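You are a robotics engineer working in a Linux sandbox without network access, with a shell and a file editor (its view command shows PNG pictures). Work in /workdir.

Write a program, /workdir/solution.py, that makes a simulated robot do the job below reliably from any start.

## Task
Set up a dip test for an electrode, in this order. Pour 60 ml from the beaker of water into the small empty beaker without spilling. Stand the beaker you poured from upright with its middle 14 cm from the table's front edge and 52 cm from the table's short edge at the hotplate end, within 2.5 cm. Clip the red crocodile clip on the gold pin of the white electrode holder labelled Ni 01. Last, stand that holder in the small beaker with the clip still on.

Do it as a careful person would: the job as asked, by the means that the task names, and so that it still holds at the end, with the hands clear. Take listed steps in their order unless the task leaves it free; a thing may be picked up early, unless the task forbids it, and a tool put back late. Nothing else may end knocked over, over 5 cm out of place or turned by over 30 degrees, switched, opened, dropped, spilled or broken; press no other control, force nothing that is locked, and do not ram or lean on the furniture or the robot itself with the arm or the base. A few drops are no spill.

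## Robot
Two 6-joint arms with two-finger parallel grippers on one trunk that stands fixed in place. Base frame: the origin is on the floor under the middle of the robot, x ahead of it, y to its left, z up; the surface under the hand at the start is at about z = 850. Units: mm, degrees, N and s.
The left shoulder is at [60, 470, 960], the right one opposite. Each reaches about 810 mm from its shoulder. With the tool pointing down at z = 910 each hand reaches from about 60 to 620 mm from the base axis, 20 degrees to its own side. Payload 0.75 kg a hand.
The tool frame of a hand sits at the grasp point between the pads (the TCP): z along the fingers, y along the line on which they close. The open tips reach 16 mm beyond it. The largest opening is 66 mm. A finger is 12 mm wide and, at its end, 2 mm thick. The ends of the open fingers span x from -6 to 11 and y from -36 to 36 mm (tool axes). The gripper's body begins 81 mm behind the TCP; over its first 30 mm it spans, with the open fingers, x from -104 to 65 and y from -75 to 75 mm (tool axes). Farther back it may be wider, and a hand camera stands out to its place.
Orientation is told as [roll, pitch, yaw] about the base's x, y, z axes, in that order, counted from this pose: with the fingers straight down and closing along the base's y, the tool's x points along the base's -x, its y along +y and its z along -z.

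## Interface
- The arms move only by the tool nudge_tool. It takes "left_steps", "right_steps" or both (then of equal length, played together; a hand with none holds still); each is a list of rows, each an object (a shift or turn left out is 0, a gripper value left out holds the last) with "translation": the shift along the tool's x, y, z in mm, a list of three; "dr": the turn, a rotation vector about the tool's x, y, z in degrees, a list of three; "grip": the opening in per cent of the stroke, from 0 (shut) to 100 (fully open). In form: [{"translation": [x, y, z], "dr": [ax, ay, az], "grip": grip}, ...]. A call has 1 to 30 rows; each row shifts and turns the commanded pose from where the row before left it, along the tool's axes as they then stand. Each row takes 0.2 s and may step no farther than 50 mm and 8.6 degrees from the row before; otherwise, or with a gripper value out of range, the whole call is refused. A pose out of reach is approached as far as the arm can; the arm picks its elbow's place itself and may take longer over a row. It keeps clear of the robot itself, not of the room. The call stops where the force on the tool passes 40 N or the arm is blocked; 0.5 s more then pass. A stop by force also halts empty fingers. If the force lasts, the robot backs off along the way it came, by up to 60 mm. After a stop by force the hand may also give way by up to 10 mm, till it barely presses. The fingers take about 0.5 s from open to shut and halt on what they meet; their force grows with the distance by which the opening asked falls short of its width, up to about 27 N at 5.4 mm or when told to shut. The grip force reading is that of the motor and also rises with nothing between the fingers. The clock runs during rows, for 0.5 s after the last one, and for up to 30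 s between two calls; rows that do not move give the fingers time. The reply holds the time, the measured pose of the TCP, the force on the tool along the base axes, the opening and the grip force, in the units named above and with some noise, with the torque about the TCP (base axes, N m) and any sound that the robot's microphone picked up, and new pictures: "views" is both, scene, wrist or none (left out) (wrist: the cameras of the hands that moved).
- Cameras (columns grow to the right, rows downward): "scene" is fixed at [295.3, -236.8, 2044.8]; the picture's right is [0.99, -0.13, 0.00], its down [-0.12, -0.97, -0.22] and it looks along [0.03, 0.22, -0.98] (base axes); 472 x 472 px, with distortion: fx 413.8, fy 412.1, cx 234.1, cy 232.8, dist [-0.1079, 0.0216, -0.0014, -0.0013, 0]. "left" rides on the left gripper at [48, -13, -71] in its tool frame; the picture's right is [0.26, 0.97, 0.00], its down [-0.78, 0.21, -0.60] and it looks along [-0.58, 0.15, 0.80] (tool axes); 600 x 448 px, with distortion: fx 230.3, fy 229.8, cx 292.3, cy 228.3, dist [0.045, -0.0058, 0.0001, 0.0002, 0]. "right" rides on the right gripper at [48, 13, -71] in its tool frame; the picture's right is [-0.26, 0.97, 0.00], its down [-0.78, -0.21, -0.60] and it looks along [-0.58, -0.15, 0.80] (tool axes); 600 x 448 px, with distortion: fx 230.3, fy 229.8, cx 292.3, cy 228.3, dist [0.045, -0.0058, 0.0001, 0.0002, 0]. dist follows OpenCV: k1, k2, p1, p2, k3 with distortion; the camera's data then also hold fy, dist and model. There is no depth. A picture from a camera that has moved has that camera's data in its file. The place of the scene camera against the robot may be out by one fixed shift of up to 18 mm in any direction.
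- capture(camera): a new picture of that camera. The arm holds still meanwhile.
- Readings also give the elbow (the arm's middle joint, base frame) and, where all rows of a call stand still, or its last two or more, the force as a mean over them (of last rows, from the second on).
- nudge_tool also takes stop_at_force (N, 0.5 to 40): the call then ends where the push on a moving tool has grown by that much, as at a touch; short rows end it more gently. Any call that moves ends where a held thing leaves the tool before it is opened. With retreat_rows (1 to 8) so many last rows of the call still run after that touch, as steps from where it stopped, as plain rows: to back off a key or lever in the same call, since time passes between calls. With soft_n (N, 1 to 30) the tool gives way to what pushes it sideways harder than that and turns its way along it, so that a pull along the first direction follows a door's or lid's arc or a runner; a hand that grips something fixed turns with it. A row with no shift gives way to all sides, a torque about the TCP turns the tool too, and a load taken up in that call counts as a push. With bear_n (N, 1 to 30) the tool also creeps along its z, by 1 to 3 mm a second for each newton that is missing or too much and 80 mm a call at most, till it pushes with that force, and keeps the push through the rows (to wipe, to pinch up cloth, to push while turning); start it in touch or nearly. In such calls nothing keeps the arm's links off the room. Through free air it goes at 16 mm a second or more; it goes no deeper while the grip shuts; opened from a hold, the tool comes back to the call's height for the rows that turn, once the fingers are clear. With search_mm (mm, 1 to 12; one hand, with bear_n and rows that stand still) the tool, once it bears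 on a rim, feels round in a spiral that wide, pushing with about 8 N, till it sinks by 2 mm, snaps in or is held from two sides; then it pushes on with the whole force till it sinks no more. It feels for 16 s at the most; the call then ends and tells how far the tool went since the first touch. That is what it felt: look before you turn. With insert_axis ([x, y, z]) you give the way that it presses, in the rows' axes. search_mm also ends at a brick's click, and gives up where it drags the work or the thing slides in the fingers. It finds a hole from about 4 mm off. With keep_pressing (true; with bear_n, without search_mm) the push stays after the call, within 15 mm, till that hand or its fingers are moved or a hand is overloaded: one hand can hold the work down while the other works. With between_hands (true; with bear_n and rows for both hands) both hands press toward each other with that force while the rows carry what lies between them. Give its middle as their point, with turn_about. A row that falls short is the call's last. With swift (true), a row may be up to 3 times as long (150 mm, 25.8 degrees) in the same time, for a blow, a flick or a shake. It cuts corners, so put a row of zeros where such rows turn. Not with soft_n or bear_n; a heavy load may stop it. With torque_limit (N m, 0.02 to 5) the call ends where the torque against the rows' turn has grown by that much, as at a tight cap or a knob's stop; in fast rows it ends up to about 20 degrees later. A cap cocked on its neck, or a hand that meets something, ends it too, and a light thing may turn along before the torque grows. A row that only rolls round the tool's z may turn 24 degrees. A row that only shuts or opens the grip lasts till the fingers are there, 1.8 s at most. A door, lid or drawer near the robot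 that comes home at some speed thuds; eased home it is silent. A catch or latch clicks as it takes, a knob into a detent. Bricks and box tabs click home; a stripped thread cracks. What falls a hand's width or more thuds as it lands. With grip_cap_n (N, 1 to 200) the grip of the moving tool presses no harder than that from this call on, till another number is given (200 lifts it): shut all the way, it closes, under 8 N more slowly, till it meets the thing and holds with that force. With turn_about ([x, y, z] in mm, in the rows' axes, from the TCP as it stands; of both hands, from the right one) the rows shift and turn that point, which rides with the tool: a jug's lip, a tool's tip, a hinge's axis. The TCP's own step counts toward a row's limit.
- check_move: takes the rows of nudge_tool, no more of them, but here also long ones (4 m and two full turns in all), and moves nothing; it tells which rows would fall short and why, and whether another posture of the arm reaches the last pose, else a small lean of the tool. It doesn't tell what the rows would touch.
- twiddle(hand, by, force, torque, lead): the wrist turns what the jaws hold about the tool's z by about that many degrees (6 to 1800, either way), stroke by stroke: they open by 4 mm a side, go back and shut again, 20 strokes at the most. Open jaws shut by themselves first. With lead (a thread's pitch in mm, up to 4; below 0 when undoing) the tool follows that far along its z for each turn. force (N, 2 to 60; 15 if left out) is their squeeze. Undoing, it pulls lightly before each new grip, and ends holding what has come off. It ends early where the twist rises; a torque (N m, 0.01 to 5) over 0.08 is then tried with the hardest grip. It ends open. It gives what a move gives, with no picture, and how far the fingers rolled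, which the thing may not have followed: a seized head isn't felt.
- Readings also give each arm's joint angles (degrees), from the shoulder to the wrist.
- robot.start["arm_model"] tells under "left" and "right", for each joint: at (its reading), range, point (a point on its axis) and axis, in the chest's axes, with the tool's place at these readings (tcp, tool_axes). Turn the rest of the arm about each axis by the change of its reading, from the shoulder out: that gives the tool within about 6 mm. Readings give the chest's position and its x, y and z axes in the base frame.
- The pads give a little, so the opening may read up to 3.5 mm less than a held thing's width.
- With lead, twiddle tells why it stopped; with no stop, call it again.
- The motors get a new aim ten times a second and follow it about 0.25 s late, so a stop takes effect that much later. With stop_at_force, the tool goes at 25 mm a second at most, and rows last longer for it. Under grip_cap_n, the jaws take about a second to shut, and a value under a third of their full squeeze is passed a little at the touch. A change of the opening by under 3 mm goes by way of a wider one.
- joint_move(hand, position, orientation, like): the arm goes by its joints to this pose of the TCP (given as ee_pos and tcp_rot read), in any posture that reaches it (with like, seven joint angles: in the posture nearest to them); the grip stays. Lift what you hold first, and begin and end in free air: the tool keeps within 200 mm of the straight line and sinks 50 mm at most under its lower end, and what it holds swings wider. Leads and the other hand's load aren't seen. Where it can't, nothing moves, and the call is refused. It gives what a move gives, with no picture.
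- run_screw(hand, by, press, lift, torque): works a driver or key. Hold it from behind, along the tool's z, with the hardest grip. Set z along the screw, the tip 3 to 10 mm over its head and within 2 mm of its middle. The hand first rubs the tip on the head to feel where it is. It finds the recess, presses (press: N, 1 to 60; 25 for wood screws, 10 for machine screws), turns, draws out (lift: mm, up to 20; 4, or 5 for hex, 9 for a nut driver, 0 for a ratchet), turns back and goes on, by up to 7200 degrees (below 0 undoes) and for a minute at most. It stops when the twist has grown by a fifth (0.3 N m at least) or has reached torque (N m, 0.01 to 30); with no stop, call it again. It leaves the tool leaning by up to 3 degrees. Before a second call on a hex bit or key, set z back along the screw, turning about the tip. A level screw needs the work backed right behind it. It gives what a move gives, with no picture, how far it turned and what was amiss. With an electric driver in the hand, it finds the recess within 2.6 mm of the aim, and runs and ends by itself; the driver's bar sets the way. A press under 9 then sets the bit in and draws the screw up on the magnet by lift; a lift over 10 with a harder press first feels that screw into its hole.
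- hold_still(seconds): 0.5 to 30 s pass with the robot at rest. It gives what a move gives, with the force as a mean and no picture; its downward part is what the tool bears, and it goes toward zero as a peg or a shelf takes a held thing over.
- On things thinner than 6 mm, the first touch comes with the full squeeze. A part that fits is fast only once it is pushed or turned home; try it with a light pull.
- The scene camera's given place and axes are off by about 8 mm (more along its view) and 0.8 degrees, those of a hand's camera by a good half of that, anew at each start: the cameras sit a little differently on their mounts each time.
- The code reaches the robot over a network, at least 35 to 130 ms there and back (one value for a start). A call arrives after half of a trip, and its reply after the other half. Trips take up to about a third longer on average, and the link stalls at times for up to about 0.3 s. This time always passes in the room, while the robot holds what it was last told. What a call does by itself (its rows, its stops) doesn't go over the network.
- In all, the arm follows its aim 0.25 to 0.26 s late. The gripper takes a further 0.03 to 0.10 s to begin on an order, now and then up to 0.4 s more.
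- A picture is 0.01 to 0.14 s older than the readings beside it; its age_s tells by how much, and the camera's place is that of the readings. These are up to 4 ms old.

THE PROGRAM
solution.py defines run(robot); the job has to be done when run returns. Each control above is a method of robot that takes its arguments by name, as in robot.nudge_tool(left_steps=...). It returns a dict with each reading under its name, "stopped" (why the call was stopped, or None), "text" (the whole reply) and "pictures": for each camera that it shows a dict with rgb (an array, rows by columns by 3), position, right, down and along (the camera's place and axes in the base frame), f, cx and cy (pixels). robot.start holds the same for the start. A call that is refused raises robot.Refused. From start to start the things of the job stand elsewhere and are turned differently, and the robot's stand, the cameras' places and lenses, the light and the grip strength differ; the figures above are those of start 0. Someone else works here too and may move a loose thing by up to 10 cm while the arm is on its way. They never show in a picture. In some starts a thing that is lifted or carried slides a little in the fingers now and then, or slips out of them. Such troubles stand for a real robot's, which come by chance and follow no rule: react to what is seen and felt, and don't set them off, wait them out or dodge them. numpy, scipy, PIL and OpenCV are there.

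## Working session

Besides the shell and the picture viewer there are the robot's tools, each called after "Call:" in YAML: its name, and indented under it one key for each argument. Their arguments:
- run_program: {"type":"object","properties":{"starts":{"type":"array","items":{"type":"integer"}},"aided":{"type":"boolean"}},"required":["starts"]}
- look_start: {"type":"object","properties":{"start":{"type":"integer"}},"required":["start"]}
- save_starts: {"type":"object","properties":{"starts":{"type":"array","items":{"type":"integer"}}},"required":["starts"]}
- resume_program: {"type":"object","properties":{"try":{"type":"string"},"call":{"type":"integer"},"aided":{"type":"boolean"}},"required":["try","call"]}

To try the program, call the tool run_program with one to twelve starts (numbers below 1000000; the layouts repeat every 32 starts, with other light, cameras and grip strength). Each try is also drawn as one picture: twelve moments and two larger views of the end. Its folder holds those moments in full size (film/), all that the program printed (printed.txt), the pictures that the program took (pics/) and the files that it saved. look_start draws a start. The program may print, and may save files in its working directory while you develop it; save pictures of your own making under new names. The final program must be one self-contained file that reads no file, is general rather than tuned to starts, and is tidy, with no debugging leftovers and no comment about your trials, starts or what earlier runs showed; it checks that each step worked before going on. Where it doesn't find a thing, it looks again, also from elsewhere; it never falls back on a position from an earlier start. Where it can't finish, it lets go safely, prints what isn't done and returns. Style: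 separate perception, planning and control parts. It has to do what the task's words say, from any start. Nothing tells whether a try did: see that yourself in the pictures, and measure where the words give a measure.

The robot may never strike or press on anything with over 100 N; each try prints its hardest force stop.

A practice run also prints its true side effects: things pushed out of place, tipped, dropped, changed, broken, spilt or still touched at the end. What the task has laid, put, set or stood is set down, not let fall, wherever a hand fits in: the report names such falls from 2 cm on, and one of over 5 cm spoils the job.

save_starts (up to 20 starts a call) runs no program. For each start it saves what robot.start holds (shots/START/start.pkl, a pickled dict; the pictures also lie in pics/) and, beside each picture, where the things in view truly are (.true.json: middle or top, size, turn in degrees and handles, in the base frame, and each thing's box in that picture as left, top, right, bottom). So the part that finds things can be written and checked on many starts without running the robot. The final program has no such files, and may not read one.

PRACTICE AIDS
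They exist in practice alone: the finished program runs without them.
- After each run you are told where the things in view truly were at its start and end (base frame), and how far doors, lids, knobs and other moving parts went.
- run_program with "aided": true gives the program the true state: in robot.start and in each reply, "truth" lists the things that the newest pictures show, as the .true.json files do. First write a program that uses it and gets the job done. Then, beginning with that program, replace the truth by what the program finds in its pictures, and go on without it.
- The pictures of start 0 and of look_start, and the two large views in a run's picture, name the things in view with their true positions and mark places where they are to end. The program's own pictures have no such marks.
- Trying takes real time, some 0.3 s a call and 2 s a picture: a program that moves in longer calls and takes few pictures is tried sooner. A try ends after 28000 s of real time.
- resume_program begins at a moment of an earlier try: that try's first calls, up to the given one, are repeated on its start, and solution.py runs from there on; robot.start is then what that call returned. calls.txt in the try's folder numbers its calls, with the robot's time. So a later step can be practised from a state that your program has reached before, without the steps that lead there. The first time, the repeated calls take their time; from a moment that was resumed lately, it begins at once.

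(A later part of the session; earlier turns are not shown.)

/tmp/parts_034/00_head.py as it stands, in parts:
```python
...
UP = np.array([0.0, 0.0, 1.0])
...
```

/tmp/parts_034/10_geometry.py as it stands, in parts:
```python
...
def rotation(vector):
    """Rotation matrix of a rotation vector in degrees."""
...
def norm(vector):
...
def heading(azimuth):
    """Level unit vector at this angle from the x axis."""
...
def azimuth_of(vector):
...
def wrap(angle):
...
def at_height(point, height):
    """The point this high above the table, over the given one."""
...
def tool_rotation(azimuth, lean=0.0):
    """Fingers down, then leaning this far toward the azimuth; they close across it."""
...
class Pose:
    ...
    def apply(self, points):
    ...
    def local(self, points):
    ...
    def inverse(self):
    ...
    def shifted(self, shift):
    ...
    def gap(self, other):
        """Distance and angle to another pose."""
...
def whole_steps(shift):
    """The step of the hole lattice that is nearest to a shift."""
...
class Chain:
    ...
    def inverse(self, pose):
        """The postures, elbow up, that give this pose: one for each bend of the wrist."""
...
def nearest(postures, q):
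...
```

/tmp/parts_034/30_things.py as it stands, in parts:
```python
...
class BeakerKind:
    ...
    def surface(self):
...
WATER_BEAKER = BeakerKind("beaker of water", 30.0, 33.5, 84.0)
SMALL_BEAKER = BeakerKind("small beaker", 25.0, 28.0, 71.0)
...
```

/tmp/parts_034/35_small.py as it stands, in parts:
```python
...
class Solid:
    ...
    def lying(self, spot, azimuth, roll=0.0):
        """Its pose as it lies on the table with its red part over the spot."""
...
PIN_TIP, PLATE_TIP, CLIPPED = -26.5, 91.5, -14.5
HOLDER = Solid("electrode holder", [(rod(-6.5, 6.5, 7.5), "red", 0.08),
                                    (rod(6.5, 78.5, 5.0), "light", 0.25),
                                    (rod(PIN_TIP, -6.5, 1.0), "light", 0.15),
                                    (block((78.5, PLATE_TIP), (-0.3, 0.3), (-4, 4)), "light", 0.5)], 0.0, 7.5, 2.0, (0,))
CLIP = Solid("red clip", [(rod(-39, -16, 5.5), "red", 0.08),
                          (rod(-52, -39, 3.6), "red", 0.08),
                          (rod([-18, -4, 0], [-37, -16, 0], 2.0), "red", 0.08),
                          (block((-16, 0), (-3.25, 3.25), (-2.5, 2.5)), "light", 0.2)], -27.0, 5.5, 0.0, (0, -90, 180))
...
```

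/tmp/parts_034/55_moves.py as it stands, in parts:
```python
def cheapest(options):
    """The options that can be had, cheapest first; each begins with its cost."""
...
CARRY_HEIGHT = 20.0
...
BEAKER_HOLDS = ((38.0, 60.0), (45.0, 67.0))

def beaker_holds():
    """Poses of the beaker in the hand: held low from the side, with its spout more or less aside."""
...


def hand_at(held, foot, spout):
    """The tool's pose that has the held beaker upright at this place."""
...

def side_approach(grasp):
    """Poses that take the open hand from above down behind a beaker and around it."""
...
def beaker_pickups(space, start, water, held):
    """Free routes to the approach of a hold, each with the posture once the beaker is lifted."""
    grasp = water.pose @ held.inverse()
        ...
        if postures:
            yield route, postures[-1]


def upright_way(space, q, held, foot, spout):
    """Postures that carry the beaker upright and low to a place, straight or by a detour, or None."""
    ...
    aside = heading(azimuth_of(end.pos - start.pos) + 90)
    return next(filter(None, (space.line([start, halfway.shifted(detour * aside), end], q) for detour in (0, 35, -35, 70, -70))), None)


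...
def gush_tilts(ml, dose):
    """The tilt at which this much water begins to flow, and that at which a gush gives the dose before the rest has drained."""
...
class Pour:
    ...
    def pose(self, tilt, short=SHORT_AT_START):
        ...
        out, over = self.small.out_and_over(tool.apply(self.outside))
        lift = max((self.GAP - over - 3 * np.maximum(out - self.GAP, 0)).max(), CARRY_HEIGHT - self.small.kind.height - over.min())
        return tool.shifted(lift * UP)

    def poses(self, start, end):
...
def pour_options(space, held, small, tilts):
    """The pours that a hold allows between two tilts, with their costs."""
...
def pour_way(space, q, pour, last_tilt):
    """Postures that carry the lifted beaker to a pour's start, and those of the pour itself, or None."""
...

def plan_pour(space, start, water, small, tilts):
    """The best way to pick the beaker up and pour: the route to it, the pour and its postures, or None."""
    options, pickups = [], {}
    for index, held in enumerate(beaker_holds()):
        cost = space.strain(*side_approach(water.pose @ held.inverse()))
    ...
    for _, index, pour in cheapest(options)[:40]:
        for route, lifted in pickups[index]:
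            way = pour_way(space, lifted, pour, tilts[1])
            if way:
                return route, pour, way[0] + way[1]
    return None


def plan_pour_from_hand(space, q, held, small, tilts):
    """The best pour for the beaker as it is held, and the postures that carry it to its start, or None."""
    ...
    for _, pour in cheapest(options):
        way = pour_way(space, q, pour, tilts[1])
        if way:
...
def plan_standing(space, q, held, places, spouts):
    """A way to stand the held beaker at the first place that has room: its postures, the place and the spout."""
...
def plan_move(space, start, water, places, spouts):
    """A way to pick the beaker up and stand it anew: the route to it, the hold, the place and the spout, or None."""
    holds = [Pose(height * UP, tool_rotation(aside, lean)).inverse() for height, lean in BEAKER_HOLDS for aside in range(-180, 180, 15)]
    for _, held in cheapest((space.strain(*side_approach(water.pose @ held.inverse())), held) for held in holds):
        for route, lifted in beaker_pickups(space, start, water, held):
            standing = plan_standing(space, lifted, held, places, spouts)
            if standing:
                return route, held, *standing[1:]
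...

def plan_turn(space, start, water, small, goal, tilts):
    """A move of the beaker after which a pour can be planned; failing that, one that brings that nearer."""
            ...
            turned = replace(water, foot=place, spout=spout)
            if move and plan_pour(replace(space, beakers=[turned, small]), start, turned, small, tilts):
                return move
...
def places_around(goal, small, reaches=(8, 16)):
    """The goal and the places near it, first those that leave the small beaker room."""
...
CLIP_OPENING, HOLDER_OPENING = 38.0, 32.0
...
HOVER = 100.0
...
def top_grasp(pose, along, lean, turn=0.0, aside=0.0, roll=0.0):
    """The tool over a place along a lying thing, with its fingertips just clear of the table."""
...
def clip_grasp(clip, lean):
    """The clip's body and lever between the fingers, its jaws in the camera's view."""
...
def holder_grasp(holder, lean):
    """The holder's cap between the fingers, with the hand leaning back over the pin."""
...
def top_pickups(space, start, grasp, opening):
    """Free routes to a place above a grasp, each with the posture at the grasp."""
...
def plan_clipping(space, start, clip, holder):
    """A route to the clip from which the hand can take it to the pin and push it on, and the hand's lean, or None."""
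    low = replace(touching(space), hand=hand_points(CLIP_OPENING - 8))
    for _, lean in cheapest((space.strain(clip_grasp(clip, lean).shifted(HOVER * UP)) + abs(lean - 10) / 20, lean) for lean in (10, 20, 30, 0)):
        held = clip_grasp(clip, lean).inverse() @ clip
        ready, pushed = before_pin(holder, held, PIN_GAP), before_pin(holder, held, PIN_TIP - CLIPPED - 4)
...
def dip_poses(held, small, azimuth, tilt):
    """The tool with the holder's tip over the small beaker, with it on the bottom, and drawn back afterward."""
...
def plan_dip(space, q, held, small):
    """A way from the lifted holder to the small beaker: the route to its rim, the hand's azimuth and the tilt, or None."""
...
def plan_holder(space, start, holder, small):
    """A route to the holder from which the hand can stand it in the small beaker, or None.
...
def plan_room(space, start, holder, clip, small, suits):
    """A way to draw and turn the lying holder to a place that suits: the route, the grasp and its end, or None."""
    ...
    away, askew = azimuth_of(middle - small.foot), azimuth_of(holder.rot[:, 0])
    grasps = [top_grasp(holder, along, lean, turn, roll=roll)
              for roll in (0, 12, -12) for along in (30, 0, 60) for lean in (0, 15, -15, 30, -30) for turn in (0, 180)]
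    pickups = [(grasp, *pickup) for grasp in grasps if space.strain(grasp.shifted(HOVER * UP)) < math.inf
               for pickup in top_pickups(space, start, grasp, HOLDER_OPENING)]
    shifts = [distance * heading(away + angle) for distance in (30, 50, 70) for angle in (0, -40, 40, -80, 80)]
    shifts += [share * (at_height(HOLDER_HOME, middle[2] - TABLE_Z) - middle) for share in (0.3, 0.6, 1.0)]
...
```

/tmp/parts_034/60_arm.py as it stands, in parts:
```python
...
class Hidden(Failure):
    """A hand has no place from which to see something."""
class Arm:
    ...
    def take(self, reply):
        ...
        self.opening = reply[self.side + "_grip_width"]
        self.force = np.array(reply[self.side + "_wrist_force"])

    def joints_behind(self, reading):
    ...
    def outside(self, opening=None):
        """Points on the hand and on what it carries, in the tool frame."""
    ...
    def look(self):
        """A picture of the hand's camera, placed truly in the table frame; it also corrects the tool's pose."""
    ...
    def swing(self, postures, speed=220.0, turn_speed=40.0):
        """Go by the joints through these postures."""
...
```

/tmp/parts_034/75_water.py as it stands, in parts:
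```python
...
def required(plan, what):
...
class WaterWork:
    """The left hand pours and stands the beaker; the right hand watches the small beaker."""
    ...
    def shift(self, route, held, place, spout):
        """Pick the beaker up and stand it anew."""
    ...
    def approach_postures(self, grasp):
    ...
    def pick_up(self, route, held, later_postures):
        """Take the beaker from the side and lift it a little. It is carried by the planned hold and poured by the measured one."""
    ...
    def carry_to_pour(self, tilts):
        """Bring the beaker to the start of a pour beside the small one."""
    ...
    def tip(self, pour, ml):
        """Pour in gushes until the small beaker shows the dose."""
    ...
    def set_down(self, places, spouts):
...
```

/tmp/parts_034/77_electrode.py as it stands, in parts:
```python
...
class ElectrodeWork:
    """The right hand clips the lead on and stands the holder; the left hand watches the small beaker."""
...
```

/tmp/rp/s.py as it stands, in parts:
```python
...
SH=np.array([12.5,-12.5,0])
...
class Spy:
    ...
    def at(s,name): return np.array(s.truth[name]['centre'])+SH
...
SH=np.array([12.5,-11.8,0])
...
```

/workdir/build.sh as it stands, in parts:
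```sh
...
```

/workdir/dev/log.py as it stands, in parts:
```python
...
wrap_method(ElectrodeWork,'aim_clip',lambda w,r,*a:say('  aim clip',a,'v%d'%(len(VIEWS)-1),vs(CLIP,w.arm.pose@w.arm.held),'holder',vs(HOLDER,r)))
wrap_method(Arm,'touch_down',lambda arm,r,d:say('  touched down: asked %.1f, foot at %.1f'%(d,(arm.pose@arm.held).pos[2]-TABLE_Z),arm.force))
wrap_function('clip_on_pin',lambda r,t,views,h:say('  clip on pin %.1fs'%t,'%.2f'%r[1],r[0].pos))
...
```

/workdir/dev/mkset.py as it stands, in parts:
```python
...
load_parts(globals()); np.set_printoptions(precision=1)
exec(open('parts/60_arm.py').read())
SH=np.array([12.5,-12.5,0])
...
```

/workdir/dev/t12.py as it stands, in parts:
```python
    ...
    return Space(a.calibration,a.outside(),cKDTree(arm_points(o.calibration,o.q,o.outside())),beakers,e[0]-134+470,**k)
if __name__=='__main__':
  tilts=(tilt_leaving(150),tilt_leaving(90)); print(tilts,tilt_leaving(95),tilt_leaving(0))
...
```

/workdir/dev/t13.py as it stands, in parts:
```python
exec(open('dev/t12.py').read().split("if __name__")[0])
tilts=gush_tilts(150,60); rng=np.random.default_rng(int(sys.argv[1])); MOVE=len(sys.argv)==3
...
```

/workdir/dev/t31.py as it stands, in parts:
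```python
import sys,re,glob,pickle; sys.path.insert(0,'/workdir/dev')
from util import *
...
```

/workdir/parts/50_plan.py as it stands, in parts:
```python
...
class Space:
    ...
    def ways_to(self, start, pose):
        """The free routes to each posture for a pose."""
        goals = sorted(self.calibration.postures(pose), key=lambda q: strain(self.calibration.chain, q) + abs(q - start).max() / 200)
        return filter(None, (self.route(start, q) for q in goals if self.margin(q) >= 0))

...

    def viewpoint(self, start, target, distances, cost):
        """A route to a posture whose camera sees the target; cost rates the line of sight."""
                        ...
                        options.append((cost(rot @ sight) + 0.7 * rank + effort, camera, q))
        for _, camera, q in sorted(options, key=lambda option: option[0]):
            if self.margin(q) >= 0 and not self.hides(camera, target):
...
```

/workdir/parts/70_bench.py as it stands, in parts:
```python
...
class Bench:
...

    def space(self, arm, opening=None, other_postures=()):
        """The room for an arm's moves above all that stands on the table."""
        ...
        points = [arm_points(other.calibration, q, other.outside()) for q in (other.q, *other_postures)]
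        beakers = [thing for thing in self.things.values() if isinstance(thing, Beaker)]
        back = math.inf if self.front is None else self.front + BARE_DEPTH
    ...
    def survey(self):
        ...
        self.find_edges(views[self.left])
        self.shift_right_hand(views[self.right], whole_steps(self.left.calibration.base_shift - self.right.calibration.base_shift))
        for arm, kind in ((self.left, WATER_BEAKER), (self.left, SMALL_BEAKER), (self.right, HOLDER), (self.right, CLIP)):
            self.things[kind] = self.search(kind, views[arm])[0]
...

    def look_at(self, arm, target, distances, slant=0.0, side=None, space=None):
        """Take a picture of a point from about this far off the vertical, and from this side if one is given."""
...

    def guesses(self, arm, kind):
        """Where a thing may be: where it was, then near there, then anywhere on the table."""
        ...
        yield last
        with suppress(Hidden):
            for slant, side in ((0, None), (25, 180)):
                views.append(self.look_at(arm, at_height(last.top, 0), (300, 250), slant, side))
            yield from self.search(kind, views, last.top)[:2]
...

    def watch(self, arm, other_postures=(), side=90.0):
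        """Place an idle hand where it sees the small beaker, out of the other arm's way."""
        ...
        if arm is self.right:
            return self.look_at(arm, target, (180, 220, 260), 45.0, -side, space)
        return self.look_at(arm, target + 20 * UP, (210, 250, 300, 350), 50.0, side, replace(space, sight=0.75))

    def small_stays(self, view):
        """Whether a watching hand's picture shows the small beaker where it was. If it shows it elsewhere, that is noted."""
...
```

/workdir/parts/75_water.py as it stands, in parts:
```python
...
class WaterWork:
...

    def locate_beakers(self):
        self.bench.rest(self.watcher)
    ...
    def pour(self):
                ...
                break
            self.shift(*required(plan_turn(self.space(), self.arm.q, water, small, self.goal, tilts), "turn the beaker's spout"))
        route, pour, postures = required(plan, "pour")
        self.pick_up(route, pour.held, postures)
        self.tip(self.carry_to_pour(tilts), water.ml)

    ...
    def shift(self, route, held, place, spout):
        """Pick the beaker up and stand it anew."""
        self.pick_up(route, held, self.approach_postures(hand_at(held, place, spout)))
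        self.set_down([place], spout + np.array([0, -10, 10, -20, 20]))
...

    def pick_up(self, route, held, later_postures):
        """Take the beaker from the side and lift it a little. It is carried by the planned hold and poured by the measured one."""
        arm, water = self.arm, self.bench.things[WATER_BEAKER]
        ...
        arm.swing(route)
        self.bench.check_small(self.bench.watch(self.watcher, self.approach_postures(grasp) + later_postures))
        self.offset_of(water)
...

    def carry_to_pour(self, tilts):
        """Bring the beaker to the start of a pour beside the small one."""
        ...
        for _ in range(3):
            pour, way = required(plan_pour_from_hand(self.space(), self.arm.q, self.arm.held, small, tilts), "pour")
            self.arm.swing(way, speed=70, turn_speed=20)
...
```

```bash
cd /workdir && cat > /tmp/ed1.py <<'EOF'
import sys; sys.path.insert(0,'/workdir/dev')
from ed import *
B='70_bench.py'
between(B,'    def space(self, arm','        beakers = [thing','''    def space(self, arm, opening=None, other_postures=None):
        """The room for an arm's moves above all that stands on the table, with the other arm as it is or as it will be."""
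        other = self.other(arm)
        points = [arm_points(other.calibration, q, other.outside()) for q in other_postures or [other.q]]
''')
between(B,'    def look_at(self','    def guesses','''    def look_from(self, arm, route):
        if route is None:
            raise Hidden(f"the {arm.side} hand has no free place from which to look")
        arm.swing(route)
        return arm.look()

    def look_at(self, arm, target, distances, slant=0.0, side=None):
        return self.look_from(arm, self.space(arm).viewpoint(arm.q, target, distances, slant, side))

''')
between(B,'    def watch(self','    def small_stays','''    def way_to_watch(self, arm, other_postures=None, side=90.0):
        """A route to where an idle hand sees the small beaker and is out of the other arm's way, or None."""
        space = replace(self.space(arm, other_postures=other_postures), apart=42.0)
        target = self.things[SMALL_BEAKER].top
        if arm is self.right:
            return space.viewpoint(arm.q, target, (180, 220, 260, 300), 45.0, -side)
        return replace(space, sight=0.75).viewpoint(arm.q, target + 20 * UP, (210, 250, 300, 350), 50.0, side)

    def watch(self, arm, other_postures=None, side=90.0):
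        return self.look_from(arm, self.way_to_watch(arm, other_postures, side))

''')
sub(B,'''        self.shift_right_hand(views[self.right], whole_steps(self.left.calibration.base_shift - self.right.calibration.base_shift))
''','''        mismatch = self.left.calibration.base_shift - self.right.calibration.base_shift
        self.shift_right_hand(views[self.right], whole_steps(mismatch))
''')
P='50_plan.py'
between(P,'    def viewpoint','        for _, camera, q in sorted','''    def viewpoint(self, start, target, distances, slant, side):
        """A route to a posture whose camera sees the target from about this far off the vertical and this side, or None."""
        mount = self.calibration.mount()
        options = []
        for azimuth in range(-180, 180, 15):
            for lean in range(-80, 61, 10):
                rot = tool_rotation(azimuth, lean)
                back = -rot @ rotation([0, -17, 0]) @ UP
                cost = abs(math.degrees(math.acos(back[2])) - slant) / 10
                cost += 0.0 if side is None else abs(wrap(azimuth_of(back) - side)) / 50
                for rank, distance in enumerate(distances):
                    camera = target + distance * back
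                    for q in self.calibration.postures(Pose(camera - rot @ (mount.pos * [1, 0, 1]), rot)):
                        effort = abs(q - start).max() / 120 + strain(self.calibration.chain, q)
                        options.append((cost + 0.7 * rank + effort, camera, q))
''')
sub(P,'''        goals = sorted(self.calibration.postures(pose), key=lambda q: strain(self.calibration.chain, q) + abs(q - start).max() / 200)
''','''        chain = self.calibration.chain
        goals = sorted(self.calibration.postures(pose), key=lambda q: strain(chain, q) + abs(q - start).max() / 200)
''')
M='55_moves.py'
sub(M,'''    """Free routes to the approach of a hold, each with the posture once the beaker is lifted."""''','''    """Free routes to the approach of a hold, each with the postures from there until the beaker is lifted."""''')
sub(M,'''            yield route, postures[-1]


def upright''','''            yield route, postures


def upright''')
sub(M,'''    return next(filter(None, (space.line([start, halfway.shifted(detour * aside), end], q) for detour in (0, 35, -35, 70, -70))), None)
''','''    ways = (space.line([start, halfway.shifted(detour * aside), end], q) for detour in (0, 35, -35, 70, -70))
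    return next(filter(None, ways), None)
''')
sub(M,'''        lift = max((self.GAP - over - 3 * np.maximum(out - self.GAP, 0)).max(), CARRY_HEIGHT - self.small.kind.height - over.min())
        return tool.shifted(lift * UP)
''','''        over_rim = (self.GAP - over - 3 * np.maximum(out - self.GAP, 0)).max()
        over_table = CARRY_HEIGHT - self.small.kind.height - over.min()
        return tool.shifted(max(over_rim, over_table) * UP)
''')
sub(M,'''def plan_pour(space, start, water, small, tilts):
    """The best way to pick the beaker up and pour: the route to it, the pour and its postures, or None."""''',
'''def plan_pour(space, start, water, small, tilts, can_watch):
    """The best way to pick the beaker up and pour in the other hand's sight: the route, the pour and its postures, or None."""''')
sub(M,'''        for route, lifted in pickups[index]:
            way = pour_way(space, lifted, pour, tilts[1])
            if way:
                return route, pour, way[0] + way[1]
''','''        for route, taking in pickups[index]:
            way = pour_way(space, taking[-1], pour, tilts[1])
            postures = way and taking + way[0] + way[1]
            if way and can_watch(postures):
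                return route, pour, postures
''')
between(M,'def plan_pour_from_hand','        way = pour_way(space, q, pour','''def plan_pour_from_hand(space, q, planned, small, tilts):
    """The planned pour, or the best one if that no longer fits, and the postures that lead to its start; or None."""
    spout = azimuth_of((space.calibration.tool(q) @ planned.held).rot[:, 0])
    options = [(0.0, planned)] if small is planned.small else []
    options += [(cost + abs(wrap(pour.direction - spout)) / 90, pour)
                for cost, pour in pour_options(space, planned.held, small, tilts)]
    for _, pour in cheapest(options):
''')
sub(M,'''    holds = [Pose(height * UP, tool_rotation(aside, lean)).inverse() for height, lean in BEAKER_HOLDS for aside in range(-180, 180, 15)]
    for _, held in cheapest((space.strain(*side_approach(water.pose @ held.inverse())), held) for held in holds):
        for route, lifted in beaker_pickups(space, start, water, held):
            standing = plan_standing(space, lifted, held, places, spouts)
''','''    holds = beaker_holds(range(-180, 180, 15))
    for _, held in cheapest((space.strain(*side_approach(water.pose @ held.inverse())), held) for held in holds):
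        for route, taking in beaker_pickups(space, start, water, held):
            standing = plan_standing(space, taking[-1], held, places, spouts)
''')
between(M,'def beaker_holds','def hand_at','''def beaker_holds(asides):
    """Poses of the beaker in the hand: held low from the side, with its spout this far aside."""
    return [Pose(height * UP, tool_rotation(-aside, lean)).inverse() for height, lean in BEAKER_HOLDS for aside in asides]


''')
sub(M,'enumerate(beaker_holds())','enumerate(beaker_holds(range(-60, 61, 15)))')
sub(M,'def plan_turn(space, start, water, small, goal, tilts):','def plan_turn(space, start, water, small, goal, tilts, can_watch):')
sub(M,'start, turned, small, tilts):','start, turned, small, tilts, can_watch):')
sub(M,'''    for _, lean in cheapest((space.strain(clip_grasp(clip, lean).shifted(HOVER * UP)) + abs(lean - 10) / 20, lean) for lean in (10, 20, 30, 0)):
''','''    options = [(space.strain(clip_grasp(clip, lean).shifted(HOVER * UP)) + abs(lean - 10) / 20, lean) for lean in (10, 20, 30, 0)]
    for _, lean in cheapest(options):
''')
W='75_water.py'
sub(W,'''    def locate_beakers(self):''','''    def can_watch(self, postures):
        return self.bench.way_to_watch(self.watcher, postures) is not None

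    def locate_beakers(self):''')
sub(W,'water, small, tilts)\n            if plan:','water, small, tilts, self.can_watch)\n            if plan:')
sub(W,'''            self.shift(*required(plan_turn(self.space(), self.arm.q, water, small, self.goal, tilts), "turn the beaker's spout"))
''','''            turn = plan_turn(self.space(), self.arm.q, water, small, self.goal, tilts, self.can_watch)
            self.shift(*required(turn, "turn the beaker's spout"))
''')
sub(W,'self.tip(self.carry_to_pour(tilts), water.ml)','self.tip(self.carry_to_pour(pour, tilts), water.ml)')
between(W,'        self.pick_up(route, held, self.approach_postures','    def pick_up','''        grasps = self.bench.things[WATER_BEAKER].pose @ held.inverse(), hand_at(held, place, spout)
        poses = [pose for grasp in grasps for pose in sampled(side_approach(grasp), 30.0)]
        self.pick_up(route, held, [q for pose in poses for q in self.arm.calibration.postures(pose)])
        self.set_down([place], spout + np.array([0, -10, 10, -20, 20]))

''')
sub(W,'def pick_up(self, route, held, later_postures):','def pick_up(self, route, held, postures):')
sub(W,'self.bench.watch(self.watcher, self.approach_postures(grasp) + later_postures)','self.bench.watch(self.watcher, postures)')
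sub(W,'''        """Take the beaker from the side and lift it a little. It is carried by the planned hold and poured by the measured one."""''',
'''        """Take the beaker from the side and lift it a little, with the other hand clear of the postures to come.

        It is carried by the planned hold and poured by the measured one."""''')
sub(W,'def carry_to_pour(self, tilts):','def carry_to_pour(self, pour, tilts):')
sub(W,'self.arm.q, self.arm.held, small, tilts), "pour")','self.arm.q, pour, small, tilts), "pour")')
sub('60_arm.py','''        self.force = np.array(reply[self.side + "_wrist_force"])
''','')
EOF
python /tmp/ed1.py && sed -i 's/-TABLE_Z),arm.force))/-TABLE_Z),arm.reply[arm.side+"_wrist_force"]))/' dev/log.py && grep -n "\.force" parts/*.py; awk 'length>130 {print FILENAME": "FNR": "length}' parts/*.py; ./build.sh final; python dev/lint.py
```

```text
2260 solution.py
unused __matmul__ 98
longest [(130, 2118), (130, 1319), (130, 1285), (129, 1536), (129, 857), (128, 1279)] over120 34
```

```bash
cd /workdir && cat > dev/t33.py <<'EOF'
exec(open('dev/t12.py').read().split("if __name__")[0])
load_parts(globals(),'7')
tilts=gush_tilts(150,60)
def mkbench(water,small,e):
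    b=Bench.__new__(Bench); b.left,b.right=L,R; b.front=e[0]-134; b.side=None; b.things={WATER_BEAKER:water,SMALL_BEAKER:small}; b.floor=Bench.OVER_BEAKERS
    return b
LQ,RQ=L.q.copy(),R.q.copy()
def fake(arm):
    def swing(route,**k): arm.q=route[-1]
    arm.swing=swing; arm.look=lambda: None
fake(L); fake(R)
def describe(arm,target):
    cam=(arm.pose@arm.calibration.mount()).pos; d=cam-target
    return '(%.0f %.0f %.0f)'%(norm(d),math.degrees(math.acos(d[2]/norm(d))),azimuth_of(d))
def case(water,small,goal,e):
    L.q,R.q=LQ.copy(),RQ.copy(); b=mkbench(water,small,e); txt=''
    w=WaterWork(b)
    for k in range(4):
        try:
            for t in (small,water):
                b.look_at(L,t.top,(145,180,220))
                for turn in (-45,45): b.look_at(L,t.top-20*UP,(180,220),40.,azimuth_of(L.chain.shoulder-t.foot)+turn)
        except Hidden: return 'NO LOOK'
        P=plan_pour(w.space(),L.q,water,small,tilts,w.can_watch)
        if P: break
        T=plan_turn(w.space(),L.q,water,small,goal,tilts,w.can_watch)
        if T is None: return 'NO TURN'
        route,held,place,spout=T; L.q=route[-1]
        grasps = water.pose @ held.inverse(), hand_at(held, place, spout)
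        poses = [pose for grasp in grasps for pose in sampled(side_approach(grasp), 30.0)]
        try: b.watch(R,[q for pose in poses for q in L.calibration.postures(pose)]); txt+=' turn'+describe(R,small.top)
        except Hidden: txt+=' NO TURNWATCH'
        L.q,R.q=LQ.copy(),RQ.copy()
        water=b.things[WATER_BEAKER]=replace(water,spout=T[3],foot=T[2])
    if P is None: return txt+' NO POUR'
    route,pour,posts=P; L.q=route[-1]
    txt+=' dir %d aside %d'%(pour.direction,-azimuth_of(pour.held.inverse().rot[:,2]))
    try: b.watch(R,posts); txt+=describe(R,small.top)
    except Hidden: txt+=' NO WATCH'
    lifted=(water.pose@pour.held.inverse()).shifted(CARRY_HEIGHT*UP)
    L.q=min(posts,key=lambda q:sum(L.calibration.tool(q).gap(lifted)))
    F=plan_pour_from_hand(w.space(),L.q,pour,small,tilts)
    if not F: return txt+' NO FROMHAND'
    if F[0] is not pour: txt+=' OTHER %d'%F[0].direction
    S=plan_standing(w.space(),F[1][-1],pour.held,places_around(goal,small),w.ANY_SPOUT)
    return txt+(' stand %.0f'%norm(S[1]-goal) if S else ' NO STAND')
def ecase(water,small,goal,e,holder,clip):
    L.q,R.q=LQ.copy(),RQ.copy(); b=mkbench(replace(water,foot=goal),small,e); txt=''; w=ElectrodeWork(b)
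    try:
        b.watch(L); txt+=' L'+describe(L,small.top)
        for k in range(3):
            txt+=' .'
            b.look_at(R,holder.apply([30,0,0]),(145,180,220)); b.look_at(R,holder.apply([PIN_TIP-10,0,0]),(145,180,220)); b.look_at(R,clip.apply([-25,0,0]),(145,180,220))
            sp=w.space(); at=lambda h:plan_holder(sp,R.q,h,small) and plan_clipping(sp,R.q,clip,h)
            if at(holder): break
            M=plan_room(sp,R.q,holder,clip,small,at)
            if not M: return txt+' NO ROOM'
            holder=M[2]@M[1].inverse()@holder; txt+=' room'
        b.look_at(R,holder.apply([PIN_TIP-10,0,0]),(145,180,220))
        H=plan_holder(w.space(),R.q,holder,small)
        if not H: return txt+' NO HOLDER'
        route,lean,az,posts=H; R.q=route[-1]; txt+=' az %d'%az
        b.watch(L,posts,az+60); txt+=' L'+describe(L,small.top)
        held=holder_grasp(holder,lean).inverse()@holder
        D=plan_dip(w.space(),R.q,held,small)
        if not D: return txt+' NO DIP'
        R.q=D[0][-1]; b.floor=Bench.OVER_HOLDER
        R.q=nearest(R.calibration.postures(dip_poses(held,small,*D[1:])[2].shifted(100*UP)),R.q)
        b.look_at(R,small.top,(220,260,300),45.,-90.); txt+=' R'+describe(R,small.top)
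        b.rest(R); b.look_at(L,at_height(goal,85),(145,180,220)); b.rest_both()
    except Failure as f: txt+=' NO '+str(f)
    return txt
EOF
cat > dev/t34.py <<'EOF'
exec(open('dev/t33.py').read())
rng=np.random.default_rng(int(sys.argv[1]))
def moved(s):
    water,small,goal,e=scene(s)
    holder=HOLDER.lying(e+[66-32.5,-170,0],0); clip=CLIP.lying(e+[146-5.5,-251-1,0],90)
    while True:
        s2=replace(small,foot=small.foot+rng.uniform(50,100)*heading(rng.uniform(0,360))); w2=water
        if rng.random()<.3: s2,w2=small,replace(water,foot=water.foot+rng.uniform(50,100)*heading(rng.uniform(0,360)))
        if sys.argv[2]=='0': s2,w2=small,water
        if sys.argv[2]=='0' or norm(s2.foot-w2.foot)>85 and s2.distance(holder.apply(HOLDER.surface()))>15 and s2.distance(clip.apply(CLIP.surface()))>15 and min(s2.foot[0],w2.foot[0])>e[0]-134+50 and norm(s2.foot-goal)>70: return w2,s2,goal,e,holder,clip
if __name__=='__main__':
  if sys.argv[1]=='0':
    water,small,goal,e=scene(208%32)
    for d in ([0,0],[0,1],[1,0],[-1,0],[0,-1],[1,1]):
        print('208',case(water,replace(small,foot=at_height((521+SH[0]+2*d[0],81+SH[1]+2*d[1]),0)),goal,e),flush=True)
  for s in list(range(int(sys.argv[1])%2,32,2))*max(1,int(sys.argv[2])):
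    water,small,goal,e,holder,clip=moved(s); t0=time.time()
    print(s,water.foot[:2].round(),small.foot[:2].round(),case(water,small,goal,e),'%.0fs |'%(time.time()-t0),ecase(water,small,goal,e,holder,clip),'%.0fs'%(time.time()-t0),flush=True)
EOF
export OMP_NUM_THREADS=1; (timeout 560 python dev/t34.py 0 0 > /tmp/w0.txt 2>&1 &) ; timeout 560 python dev/t34.py 1 0 > /tmp/w1.txt 2>&1; sleep 25; cat /tmp/w0.txt /tmp/w1.txt | cut -c1-190
```

```text
208  dir 60 aside 44(300 77 -77) stand 0
208  dir 60 aside 44(300 77 -77) stand 0
208  dir 60 aside 44(300 77 -77) stand 0
208  dir 60 aside 44(300 77 -77) stand 0
208  dir 60 aside 44(300 77 -77) stand 0
208  dir -15 aside 44(220 43 -85) stand 0
0 [466. 145.] [434.  30.]  dir -120 aside -44(220 47 -94) stand 0 1s |  L(225 43 95) . az 85 L(225 43 95) R(220 47 -94) 2s
2 [506. 231.] [404.  52.]  dir -45 aside -29(260 43 -56) stand 0 3s |  L(225 43 95) . az 85 L(225 43 110) R(220 47 -94) 3s
4 [494. 164.] [386.  19.]  dir -135 aside -29(220 43 -85) stand 0 2s |  L(225 43 95) . room . az 85 L(225 43 110) R(220 47 -94) 6s
6 [560. 109.] [534. -95.]  dir -135 aside -59(220 47 -109) stand 0 1s |  L(225 40 85) . az 85 L(225 40 100) R(220 47 -94) 2s
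8 [464. 145.] [434. -33.]  dir -150 aside -44(220 47 -94) stand 0 1s |  L(225 43 95) . az 85 L(225 43 95) R(220 47 -94) 2s
10 [494. 111.] [380.  54.]  turn(180 47 -95) dir -150 aside -29(220 43 -85) stand 0 14s |  L(225 43 95) . az 85 L(225 43 125) R(220 47 -79) 15s
12 [486. 130.] [464. -18.]  dir -15 aside 59(220 47 -94) stand 0 2s |  L(225 43 95) . az 85 L(225 43 110) R(220 47 -94) 3s
14 [468. 243.] [394.  60.]  dir -45 aside 59(220 47 -94) stand 0 1s |  L(225 43 95) . az 85 L(225 43 110) R(220 47 -94) 2s
16 [508. 201.] [490.  -2.]  dir 0 aside 29(220 43 -85) stand 0 1s |  L(225 43 95) . az 85 L(225 43 95) R(220 47 -94) 2s
18 [518. 154.] [402.  62.]  dir 0 aside 29(220 43 -85) stand 0 2s |  L(225 43 95) . az 85 L(225 43 110) R(220 47 -94) 2s
20 [552. 212.] [528. -38.]  dir -120 aside -44(220 43 -85) stand 0 1s |  L(225 43 125) . room . az 85 L(225 43 125) R(220 57 -94) 6s
22 [568. 131.] [488.   8.]  dir -135 aside -44(220 47 -94) stand 0 1s |  L(225 43 95) . az 85 L(225 43 95) R(220 47 -94) 2s
24 [502. 190.] [394.  69.]  turn(180 47 -95) dir -120 aside -29(220 43 -85) stand 0 5s |  L(225 43 95) . az 85 L(225 43 125) R(260 47 -94) 6s
26 [446. 183.] [334. 119.]  dir -150 aside -29(220 43 -85) stand 0 1s |  L(225 43 95) . az 85 L(225 43 125) R(260 47 -94) 2s
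28 [518. 259.] [476.  70.]  dir -135 aside -29(220 43 -85) stand 0 1s |  L(225 43 95) . az 85 L(225 43 125) R(220 57 -94) 2s
30 [432. 218.] [370.  13.]  dir -105 aside -29(220 43 -85) stand 0 2s |  L(225 43 95) . az 85 L(225 43 110) R(220 47 -94) 3s
1 [562. 118.] [474.  84.]  dir -90 aside -29(220 43 -85) stand 0 1s |  L(225 43 95) . az 85 L(225 43 125) R(220 57 -94) 2s
3 [456. 240.] [356.  14.]  dir 30 aside 29(220 43 -70) stand 0 2s |  L(225 43 95) . az 85 L(225 43 125) R(220 47 -79) 3s
5 [514. 143.] [446. -53.]  dir 15 aside 29(220 43 -70) stand 0 2s |  L(225 43 95) . az 85 L(225 43 110) R(220 47 -94) 3s
7 [512.  82.] [438. -41.]  dir -90 aside -14(220 43 -85) stand 0 2s |  L(225 43 95) . az 85 L(225 43 125) R(220 47 -79) 3s
9 [474. 179.] [450.  72.]  dir 30 aside 29(220 43 -70) stand 0 2s |  L(225 43 95) . az 85 L(225 43 110) R(220 47 -94) 2s
11 [522.  83.] [426.   2.]  turn(180 47 -95) dir -120 aside -44(220 47 -94) stand 0 10s |  L(225 43 95) . az 85 L(225 43 125) R(220 47 -79) 11s
13 [476. 179.] [422. -32.]  dir 45 aside 44(220 43 -55) stand 0 1s |  L(225 43 95) . room . az 85 L(225 43 125) R(220 47 -79) 6s
15 [466. 208.] [372.  18.]  turn(180 47 -95) dir -120 aside -29(220 43 -85) stand 0 5s |  L(225 43 95) . az 85 L(225 43 125) R(220 47 -79) 6s
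17 [516. 132.] [456. -46.]  turn(180 47 -95) dir -120 aside -44(220 47 -94) stand 0 4s |  L(225 43 95) . az 85 L(225 43 110) R(220 47 -94) 5s
19 [506. 136.] [434.   6.]  dir -45 aside 45(220 47 -94) stand 0 2s |  L(225 43 95) . az 85 L(225 43 95) R(220 47 -94) 3s
21 [490. 213.] [406.  24.]  dir -135 aside -44(220 47 -94) stand 0 2s |  L(225 43 95) . az 85 L(225 43 95) R(220 47 -94) 3s
23 [440.  56.] [336. -37.]  dir -180 aside -59(220 47 -94) stand 0 1s |  L(225 43 95) . az 85 L(225 43 125) R(220 47 -79) 2s
25 [504. 202.] [486.  11.]  dir -135 aside -44(220 47 -94) stand 0 1s |  L(225 43 95) . az 85 L(225 43 95) R(220 47 -94) 2s
27 [460. 188.] [422.  23.]  dir 45 aside 29(220 43 -55) stand 0 2s |  L(225 43 95) . az 85 L(225 43 125) R(220 47 -79) 2s
29 [506. 165.] [462.  56.]  dir -60 aside -29(260 43 -71) stand 0 2s |  L(225 43 95) . az 85 L(225 43 110) R(220 47 -94) 3s
31 [414. 224.] [398.  12.]  dir 30 aside 29(220 43 -70) stand 0 2s |  L(225 43 95) . az 85 L(222 53 109) R(220 47 -94) 3s
```

```bash
cd /workdir && python - <<'EOF'
import sys; sys.path.insert(0,'/workdir/dev')
from ed import *
sub('70_bench.py','(180, 220, 260, 300), 45.0, -side','(180, 220, 260), 45.0, -side')
sub('50_plan.py','range(-80, 61, 10)','range(-80, 51, 10)')
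EOF
export OMP_NUM_THREADS=1; (timeout 1500 python dev/t34.py 0 6 > /tmp/w0.txt 2>&1 &) ; (timeout 1500 python dev/t34.py 1 6 > /tmp/w1.txt 2>&1 &); sleep 570; cat /tmp/w0.txt /tmp/w1.txt | wc -l; grep -h "^208\|NO\|OTHER\|Error\| 67 " /tmp/w0.txt /tmp/w1.txt | cut -c1-190
```

```text
198
208  dir -15 aside 44(220 43 -85) stand 0
208  dir -15 aside 44(220 43 -85) stand 0
208  dir -15 aside 44(220 43 -85) stand 0
208  dir -15 aside 44(220 43 -85) stand 0
208  dir -15 aside 44(220 43 -85) stand 0
208  dir -15 aside 44(220 43 -85) stand 0
14 [468. 243.] [434. 114.]  turn(220 43 -85) dir -45 aside -29(260 67 -108) stand 0 8s |  L(225 43 95) . az 85 L(225 43 125) R(220 57 -94) 9s
24 [502. 190.] [343.  20.]  NO TURNWATCH dir -75 aside 29(220 43 -85) stand 0 5s |  L(225 43 95) . az 85 L(225 43 110) R(220 47 -94) 6s
6 [560. 109.] [627. -70.]  turn(220 43 -100) turn(220 43 -100) turn(220 43 -100) turn(220 43 -100) NO POUR 71s |  L(225 40 100) . az 70 L(225 40 115) R(220 47 -139) 72s
2 [506. 231.] [477.  41.]  dir -45 aside -29(260 67 -108) stand 0 3s |  L(225 43 95) . az 85 L(225 43 95) R(220 47 -109) 4s
14 [468. 243.] [437. 135.]  turn(220 43 -85) dir 30 aside 0(260 67 -78) stand 0 11s |  L(225 43 95) . az 85 L(225 43 125) R(220 57 -94) 12s
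24 [531. 269.] [394.  69.]  NO TURNWATCH dir -75 aside 29(220 43 -85) stand 0 4s |  L(225 43 95) . az 85 L(225 43 125) R(260 47 -94) 5s
2 [532. 306.] [404.  52.]  dir -45 aside -44(260 67 -63) stand 0 3s |  L(225 43 95) . az 85 L(225 43 110) R(220 47 -94) 3s
16 [508. 201.] [488. -52.]  dir 0 aside 29(220 43 -85) stand 0 1s |  L(225 43 110) . NO ROOM 7s
16 [508. 201.] [478. -51.]  dir 0 aside 29(220 43 -85) stand 0 1s |  L(225 43 110) . NO ROOM 7s
2 [506. 231.] [438.   6.]  dir -45 aside -29(260 67 -108) stand 0 3s |  L(225 43 95) . az 85 L(225 43 95) R(220 47 -94) 3s
24 [502. 190.] [313.  53.]  NO TURNWATCH dir -75 aside 29(220 43 -85) stand 0 5s |  L(225 43 95) . az 85 L(225 43 125) R(220 47 -79) 5s
23 [440.  56.] [ 352. -134.]  dir -150 aside -59(220 47 -94) stand 0 1s |  L(225 43 95) . NO ROOM 6s
17 [516. 132.] [542. -31.]  dir 30 aside 59(260 67 -78) stand 0 3s |  L(225 43 125) . az 85 L(225 43 125) R(220 57 -94) 4s
23 [440.  56.] [ 326. -129.]  dir -165 aside -59(220 47 -94) stand 0 1s |  L(225 43 95) . NO ROOM 5s
29 [506. 165.] [530.  51.]  dir -60 aside -29(260 67 -93) stand 0 2s |  L(225 43 110) . az 85 L(222 53 124) R(220 57 -109) 3s
13 [476. 179.] [417.  44.]  turn(180 47 -95) dir -30 aside -29(260 67 -93) stand 0 7s |  L(225 43 95) . az 85 L(225 43 110) R(220 47 -94) 8s
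```

```bash
cd /workdir && cat > dev/t36.py <<'EOF'
exec(open('dev/t33.py').read())
for s,p in ((16,(488,-52)),(16,(478,-51)),(23,(352,-134)),(23,(326,-129))):
    water,small,goal,e=scene(s); small=replace(small,foot=at_height(p,0))
    holder=HOLDER.lying(e+[66-32.5,-170,0],0); clip=CLIP.lying(e+[146-5.5,-251-1,0],90)
    L.q,R.q=LQ.copy(),RQ.copy(); b=mkbench(replace(water,foot=goal),small,e); w=ElectrodeWork(b); b.watch(L); sp=w.space()
    print(s,'holder',holder.pos,'clip',clip.pos,'local',holder.local(small.foot),'gap',small.distance(holder.apply(HOLDER.surface())),'radius',small.kind.radius)
    for roll in (0,12,-12,24,-24):
        print('  roll',roll,[(along,lean,turn) for along in (30,0,60,-20,80) for lean in (0,15,-15,30,-30) for turn in (0,180) if next(top_pickups(sp,R.q,top_grasp(holder,along,lean,turn,roll=roll),HOLDER_OPENING),None)])
EOF
python dev/t36.py; sed -n '/^class Holder/,/^CLIP/p' parts/35_small.py parts/30_things.py | head -80
```

```text
16 holder [ 471.  -101.8  857.5] clip [ 578.  -156.8  855.5] local [17.25 49.8  -6.9 ] gap 15.560874658016957 radius 25.0
  roll 0 [(-20, -30, 180)]
  roll 12 [(-20, 30, 0), (-20, -30, 180)]
  roll -12 []
  roll 24 [(0, 30, 0), (0, -30, 180), (60, 0, 0), (60, 0, 180), (-20, 0, 180), (-20, 15, 0), (-20, -15, 180), (-20, 30, 0), (-20, -30, 180), (80, 0, 0), (80, 0, 180), (80, 15, 0), (80, -15, 180)]
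  roll -24 []
16 holder [ 471.  -101.8  857.5] clip [ 578.  -156.8  855.5] local [ 7.26 50.8  -7.25] gap 15.301924158407026 radius 25.0
  roll 0 []
  roll 12 [(80, 15, 0)]
  roll -12 []
  roll 24 [(30, 15, 180), (30, -15, 0), (60, 0, 0), (60, 0, 180), (60, 15, 0), (-20, 15, 0), (-20, -15, 180), (-20, 30, 0), (-20, -30, 180), (80, 0, 0), (80, 0, 180), (80, 15, 0), (80, -15, 180)]
  roll -24 []
23 holder [ 421.  -151.8  857.5] clip [ 528.  -206.8  855.5] local [-68.7  17.8  -9.9] gap 17.715013100059878 radius 25.0
  roll 0 [(80, 0, 0)]
  roll 12 [(30, 0, 0), (30, 0, 180), (30, -15, 0), (30, -30, 0), (0, 0, 0), (0, 0, 180), (0, 15, 180), (0, -15, 0), (0, -30, 0), (60, 0, 0), (60, 0, 180), (60, -15, 0), (-20, 15, 180), (-20, -15, 0), (-20, -30, 0), (80, 0, 0), (80, 0, 180), (80, 15, 0), (80, -15, 0)]
  roll -12 []
  roll 24 [(30, 0, 0), (30, 0, 180), (30, 15, 0), (30, 15, 180), (30, -15, 0), (30, -15, 180), (30, 30, 180), (30, -30, 0), (0, 0, 0), (0, 0, 180), (0, 15, 0), (0, 15, 180), (0, -15, 0), (0, 30, 180), (0, -30, 0), (60, 0, 0), (60, 0, 180), (60, 15, 0), (60, 15, 180), (60, -15, 0), (60, -15, 180), (60, 30, 180), (60, -30, 0), (-20, 15, 180), (-20, -15, 0), (-20, 30, 180), (-20, -30, 0), (80, 0, 0), (80, 0, 180), (80, 15, 0), (80, 15, 180), (80, -15, 0), (80, -15, 180), (80, 30, 0)]
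  roll -24 []
23 holder [ 421.  -151.8  857.5] clip [ 528.  -206.8  855.5] local [-94.68  22.8  -10.81] gap 43.90063882265811 radius 25.0
  roll 0 [(30, -15, 0), (0, -30, 0), (60, 0, 0), (60, 15, 180), (60, -15, 0), (80, 0, 0)]
  roll 12 [(30, 0, 0), (30, 0, 180), (30, 15, 0), (30, 15, 180), (30, -15, 0), (30, 30, 180), (30, -30, 0), (0, 0, 0), (0, 0, 180), (0, 15, 180), (0, -15, 0), (0, -30, 0), (60, 0, 0), (60, 0, 180), (60, 15, 0), (60, 15, 180), (60, -15, 0), (60, 30, 0), (-20, 0, 0), (-20, 0, 180), (-20, 15, 180), (-20, -15, 0), (-20, -30, 0), (80, 0, 0), (80, 0, 180), (80, 15, 0), (80, 15, 180), (80, -15, 0), (80, -15, 180), (80, 30, 0)]
  roll -12 []
  roll 24 [(30, 0, 0), (30, 0, 180), (30, 15, 0), (30, 15, 180), (30, -15, 0), (30, -15, 180), (30, 30, 180), (30, -30, 0), (0, 0, 0), (0, 0, 180), (0, 15, 0), (0, 15, 180), (0, -15, 0), (0, -15, 180), (0, 30, 180), (0, -30, 0), (60, 0, 0), (60, 0, 180), (60, 15, 0), (60, 15, 180), (60, -15, 0), (60, -15, 180), (60, 30, 0), (60, 30, 180), (60, -30, 0), (-20, 0, 0), (-20, 0, 180), (-20, 15, 0), (-20, 15, 180), (-20, -15, 0), (-20, -15, 180), (-20, 30, 180), (-20, -30, 0), (80, 0, 0), (80, 0, 180), (80, 15, 0), (80, 15, 180), (80, -15, 0), (80, -15, 180), (80, 30, 0)]
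  roll -24 []
```

```bash
cd /workdir && python - <<'EOF'
import sys; sys.path.insert(0,'/workdir/dev')
from ed import *
sub('55_moves.py','''    grasps = [top_grasp(holder, along, lean, turn, roll=roll)
              for roll in (0, 12, -12) for along in (30, 0, 60) for lean in (0, 15, -15, 30, -30) for turn in (0, 180)]
''','''    grasps = [top_grasp(holder, along, lean, turn, roll=roll) for roll in (0, 12, -12, 21, -21)
              for along in (30, 0, 60) for lean in (0, 15, -15, 30, -30) for turn in (0, 180)]
''')
sub('55_moves.py','for distance in (30, 50, 70) for angle','for distance in (30, 50, 70, 100) for angle')
sub('75_water.py','''        self.bench.check_small(self.bench.watch(self.watcher, postures))
''','''        with suppress(Hidden):
            self.bench.check_small(self.bench.watch(self.watcher, postures))
''')
EOF
cat > dev/t36.py <<'EOF'
exec(open('dev/t33.py').read())
for s,p in ((16,(488,-52)),(16,(478,-51)),(23,(352,-134)),(23,(326,-129))):
    water,small,goal,e=scene(s); small=replace(small,foot=at_height(p,0)); t0=time.time()
    holder=HOLDER.lying(e+[66-32.5,-170,0],0); clip=CLIP.lying(e+[146-5.5,-251-1,0],90)
    print(ecase(water,small,goal,e,holder,clip),time.time()-t0)
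water,small,goal,e=scene(24); small=replace(small,foot=at_height((343,20),0))
L.q,R.q=LQ.copy(),RQ.copy(); b=mkbench(water,small,e); w=WaterWork(b)
for t in (small,water):
    b.look_at(L,t.top,(145,180,220))
    for turn in (-45,45): b.look_at(L,t.top-20*UP,(180,220),40.,azimuth_of(L.chain.shoulder-t.foot)+turn)
route,held,place,spout=plan_turn(w.space(),L.q,water,small,goal,tilts,w.can_watch)
print(water.spout,spout,place,water.foot,azimuth_of((water.pose@held.inverse()).rot[:,2]),azimuth_of(hand_at(held,place,spout).rot[:,2]))
EOF
python dev/t36.py
```

```text
 L(225 43 110) . room . az 85 L(225 43 110) R(220 47 -94) 5.958301305770874
 L(225 43 110) . room . az 85 L(225 43 110) R(220 47 -94) 5.867550373077393
 L(225 43 95) . NO ROOM 7.453250408172607
 L(225 43 95) . room . az 85 L(225 43 125) R(220 47 -79) 7.3388755321502686
154.0 -72.14344233766417 [502.5 190.2 850. ] [502.5 190.2 850. ] -100.99999999999999 32.85655766233583
```

```bash
cd /workdir && ./build.sh && cp -r parts /tmp/parts_036
```

```text
2362 solution.py
```

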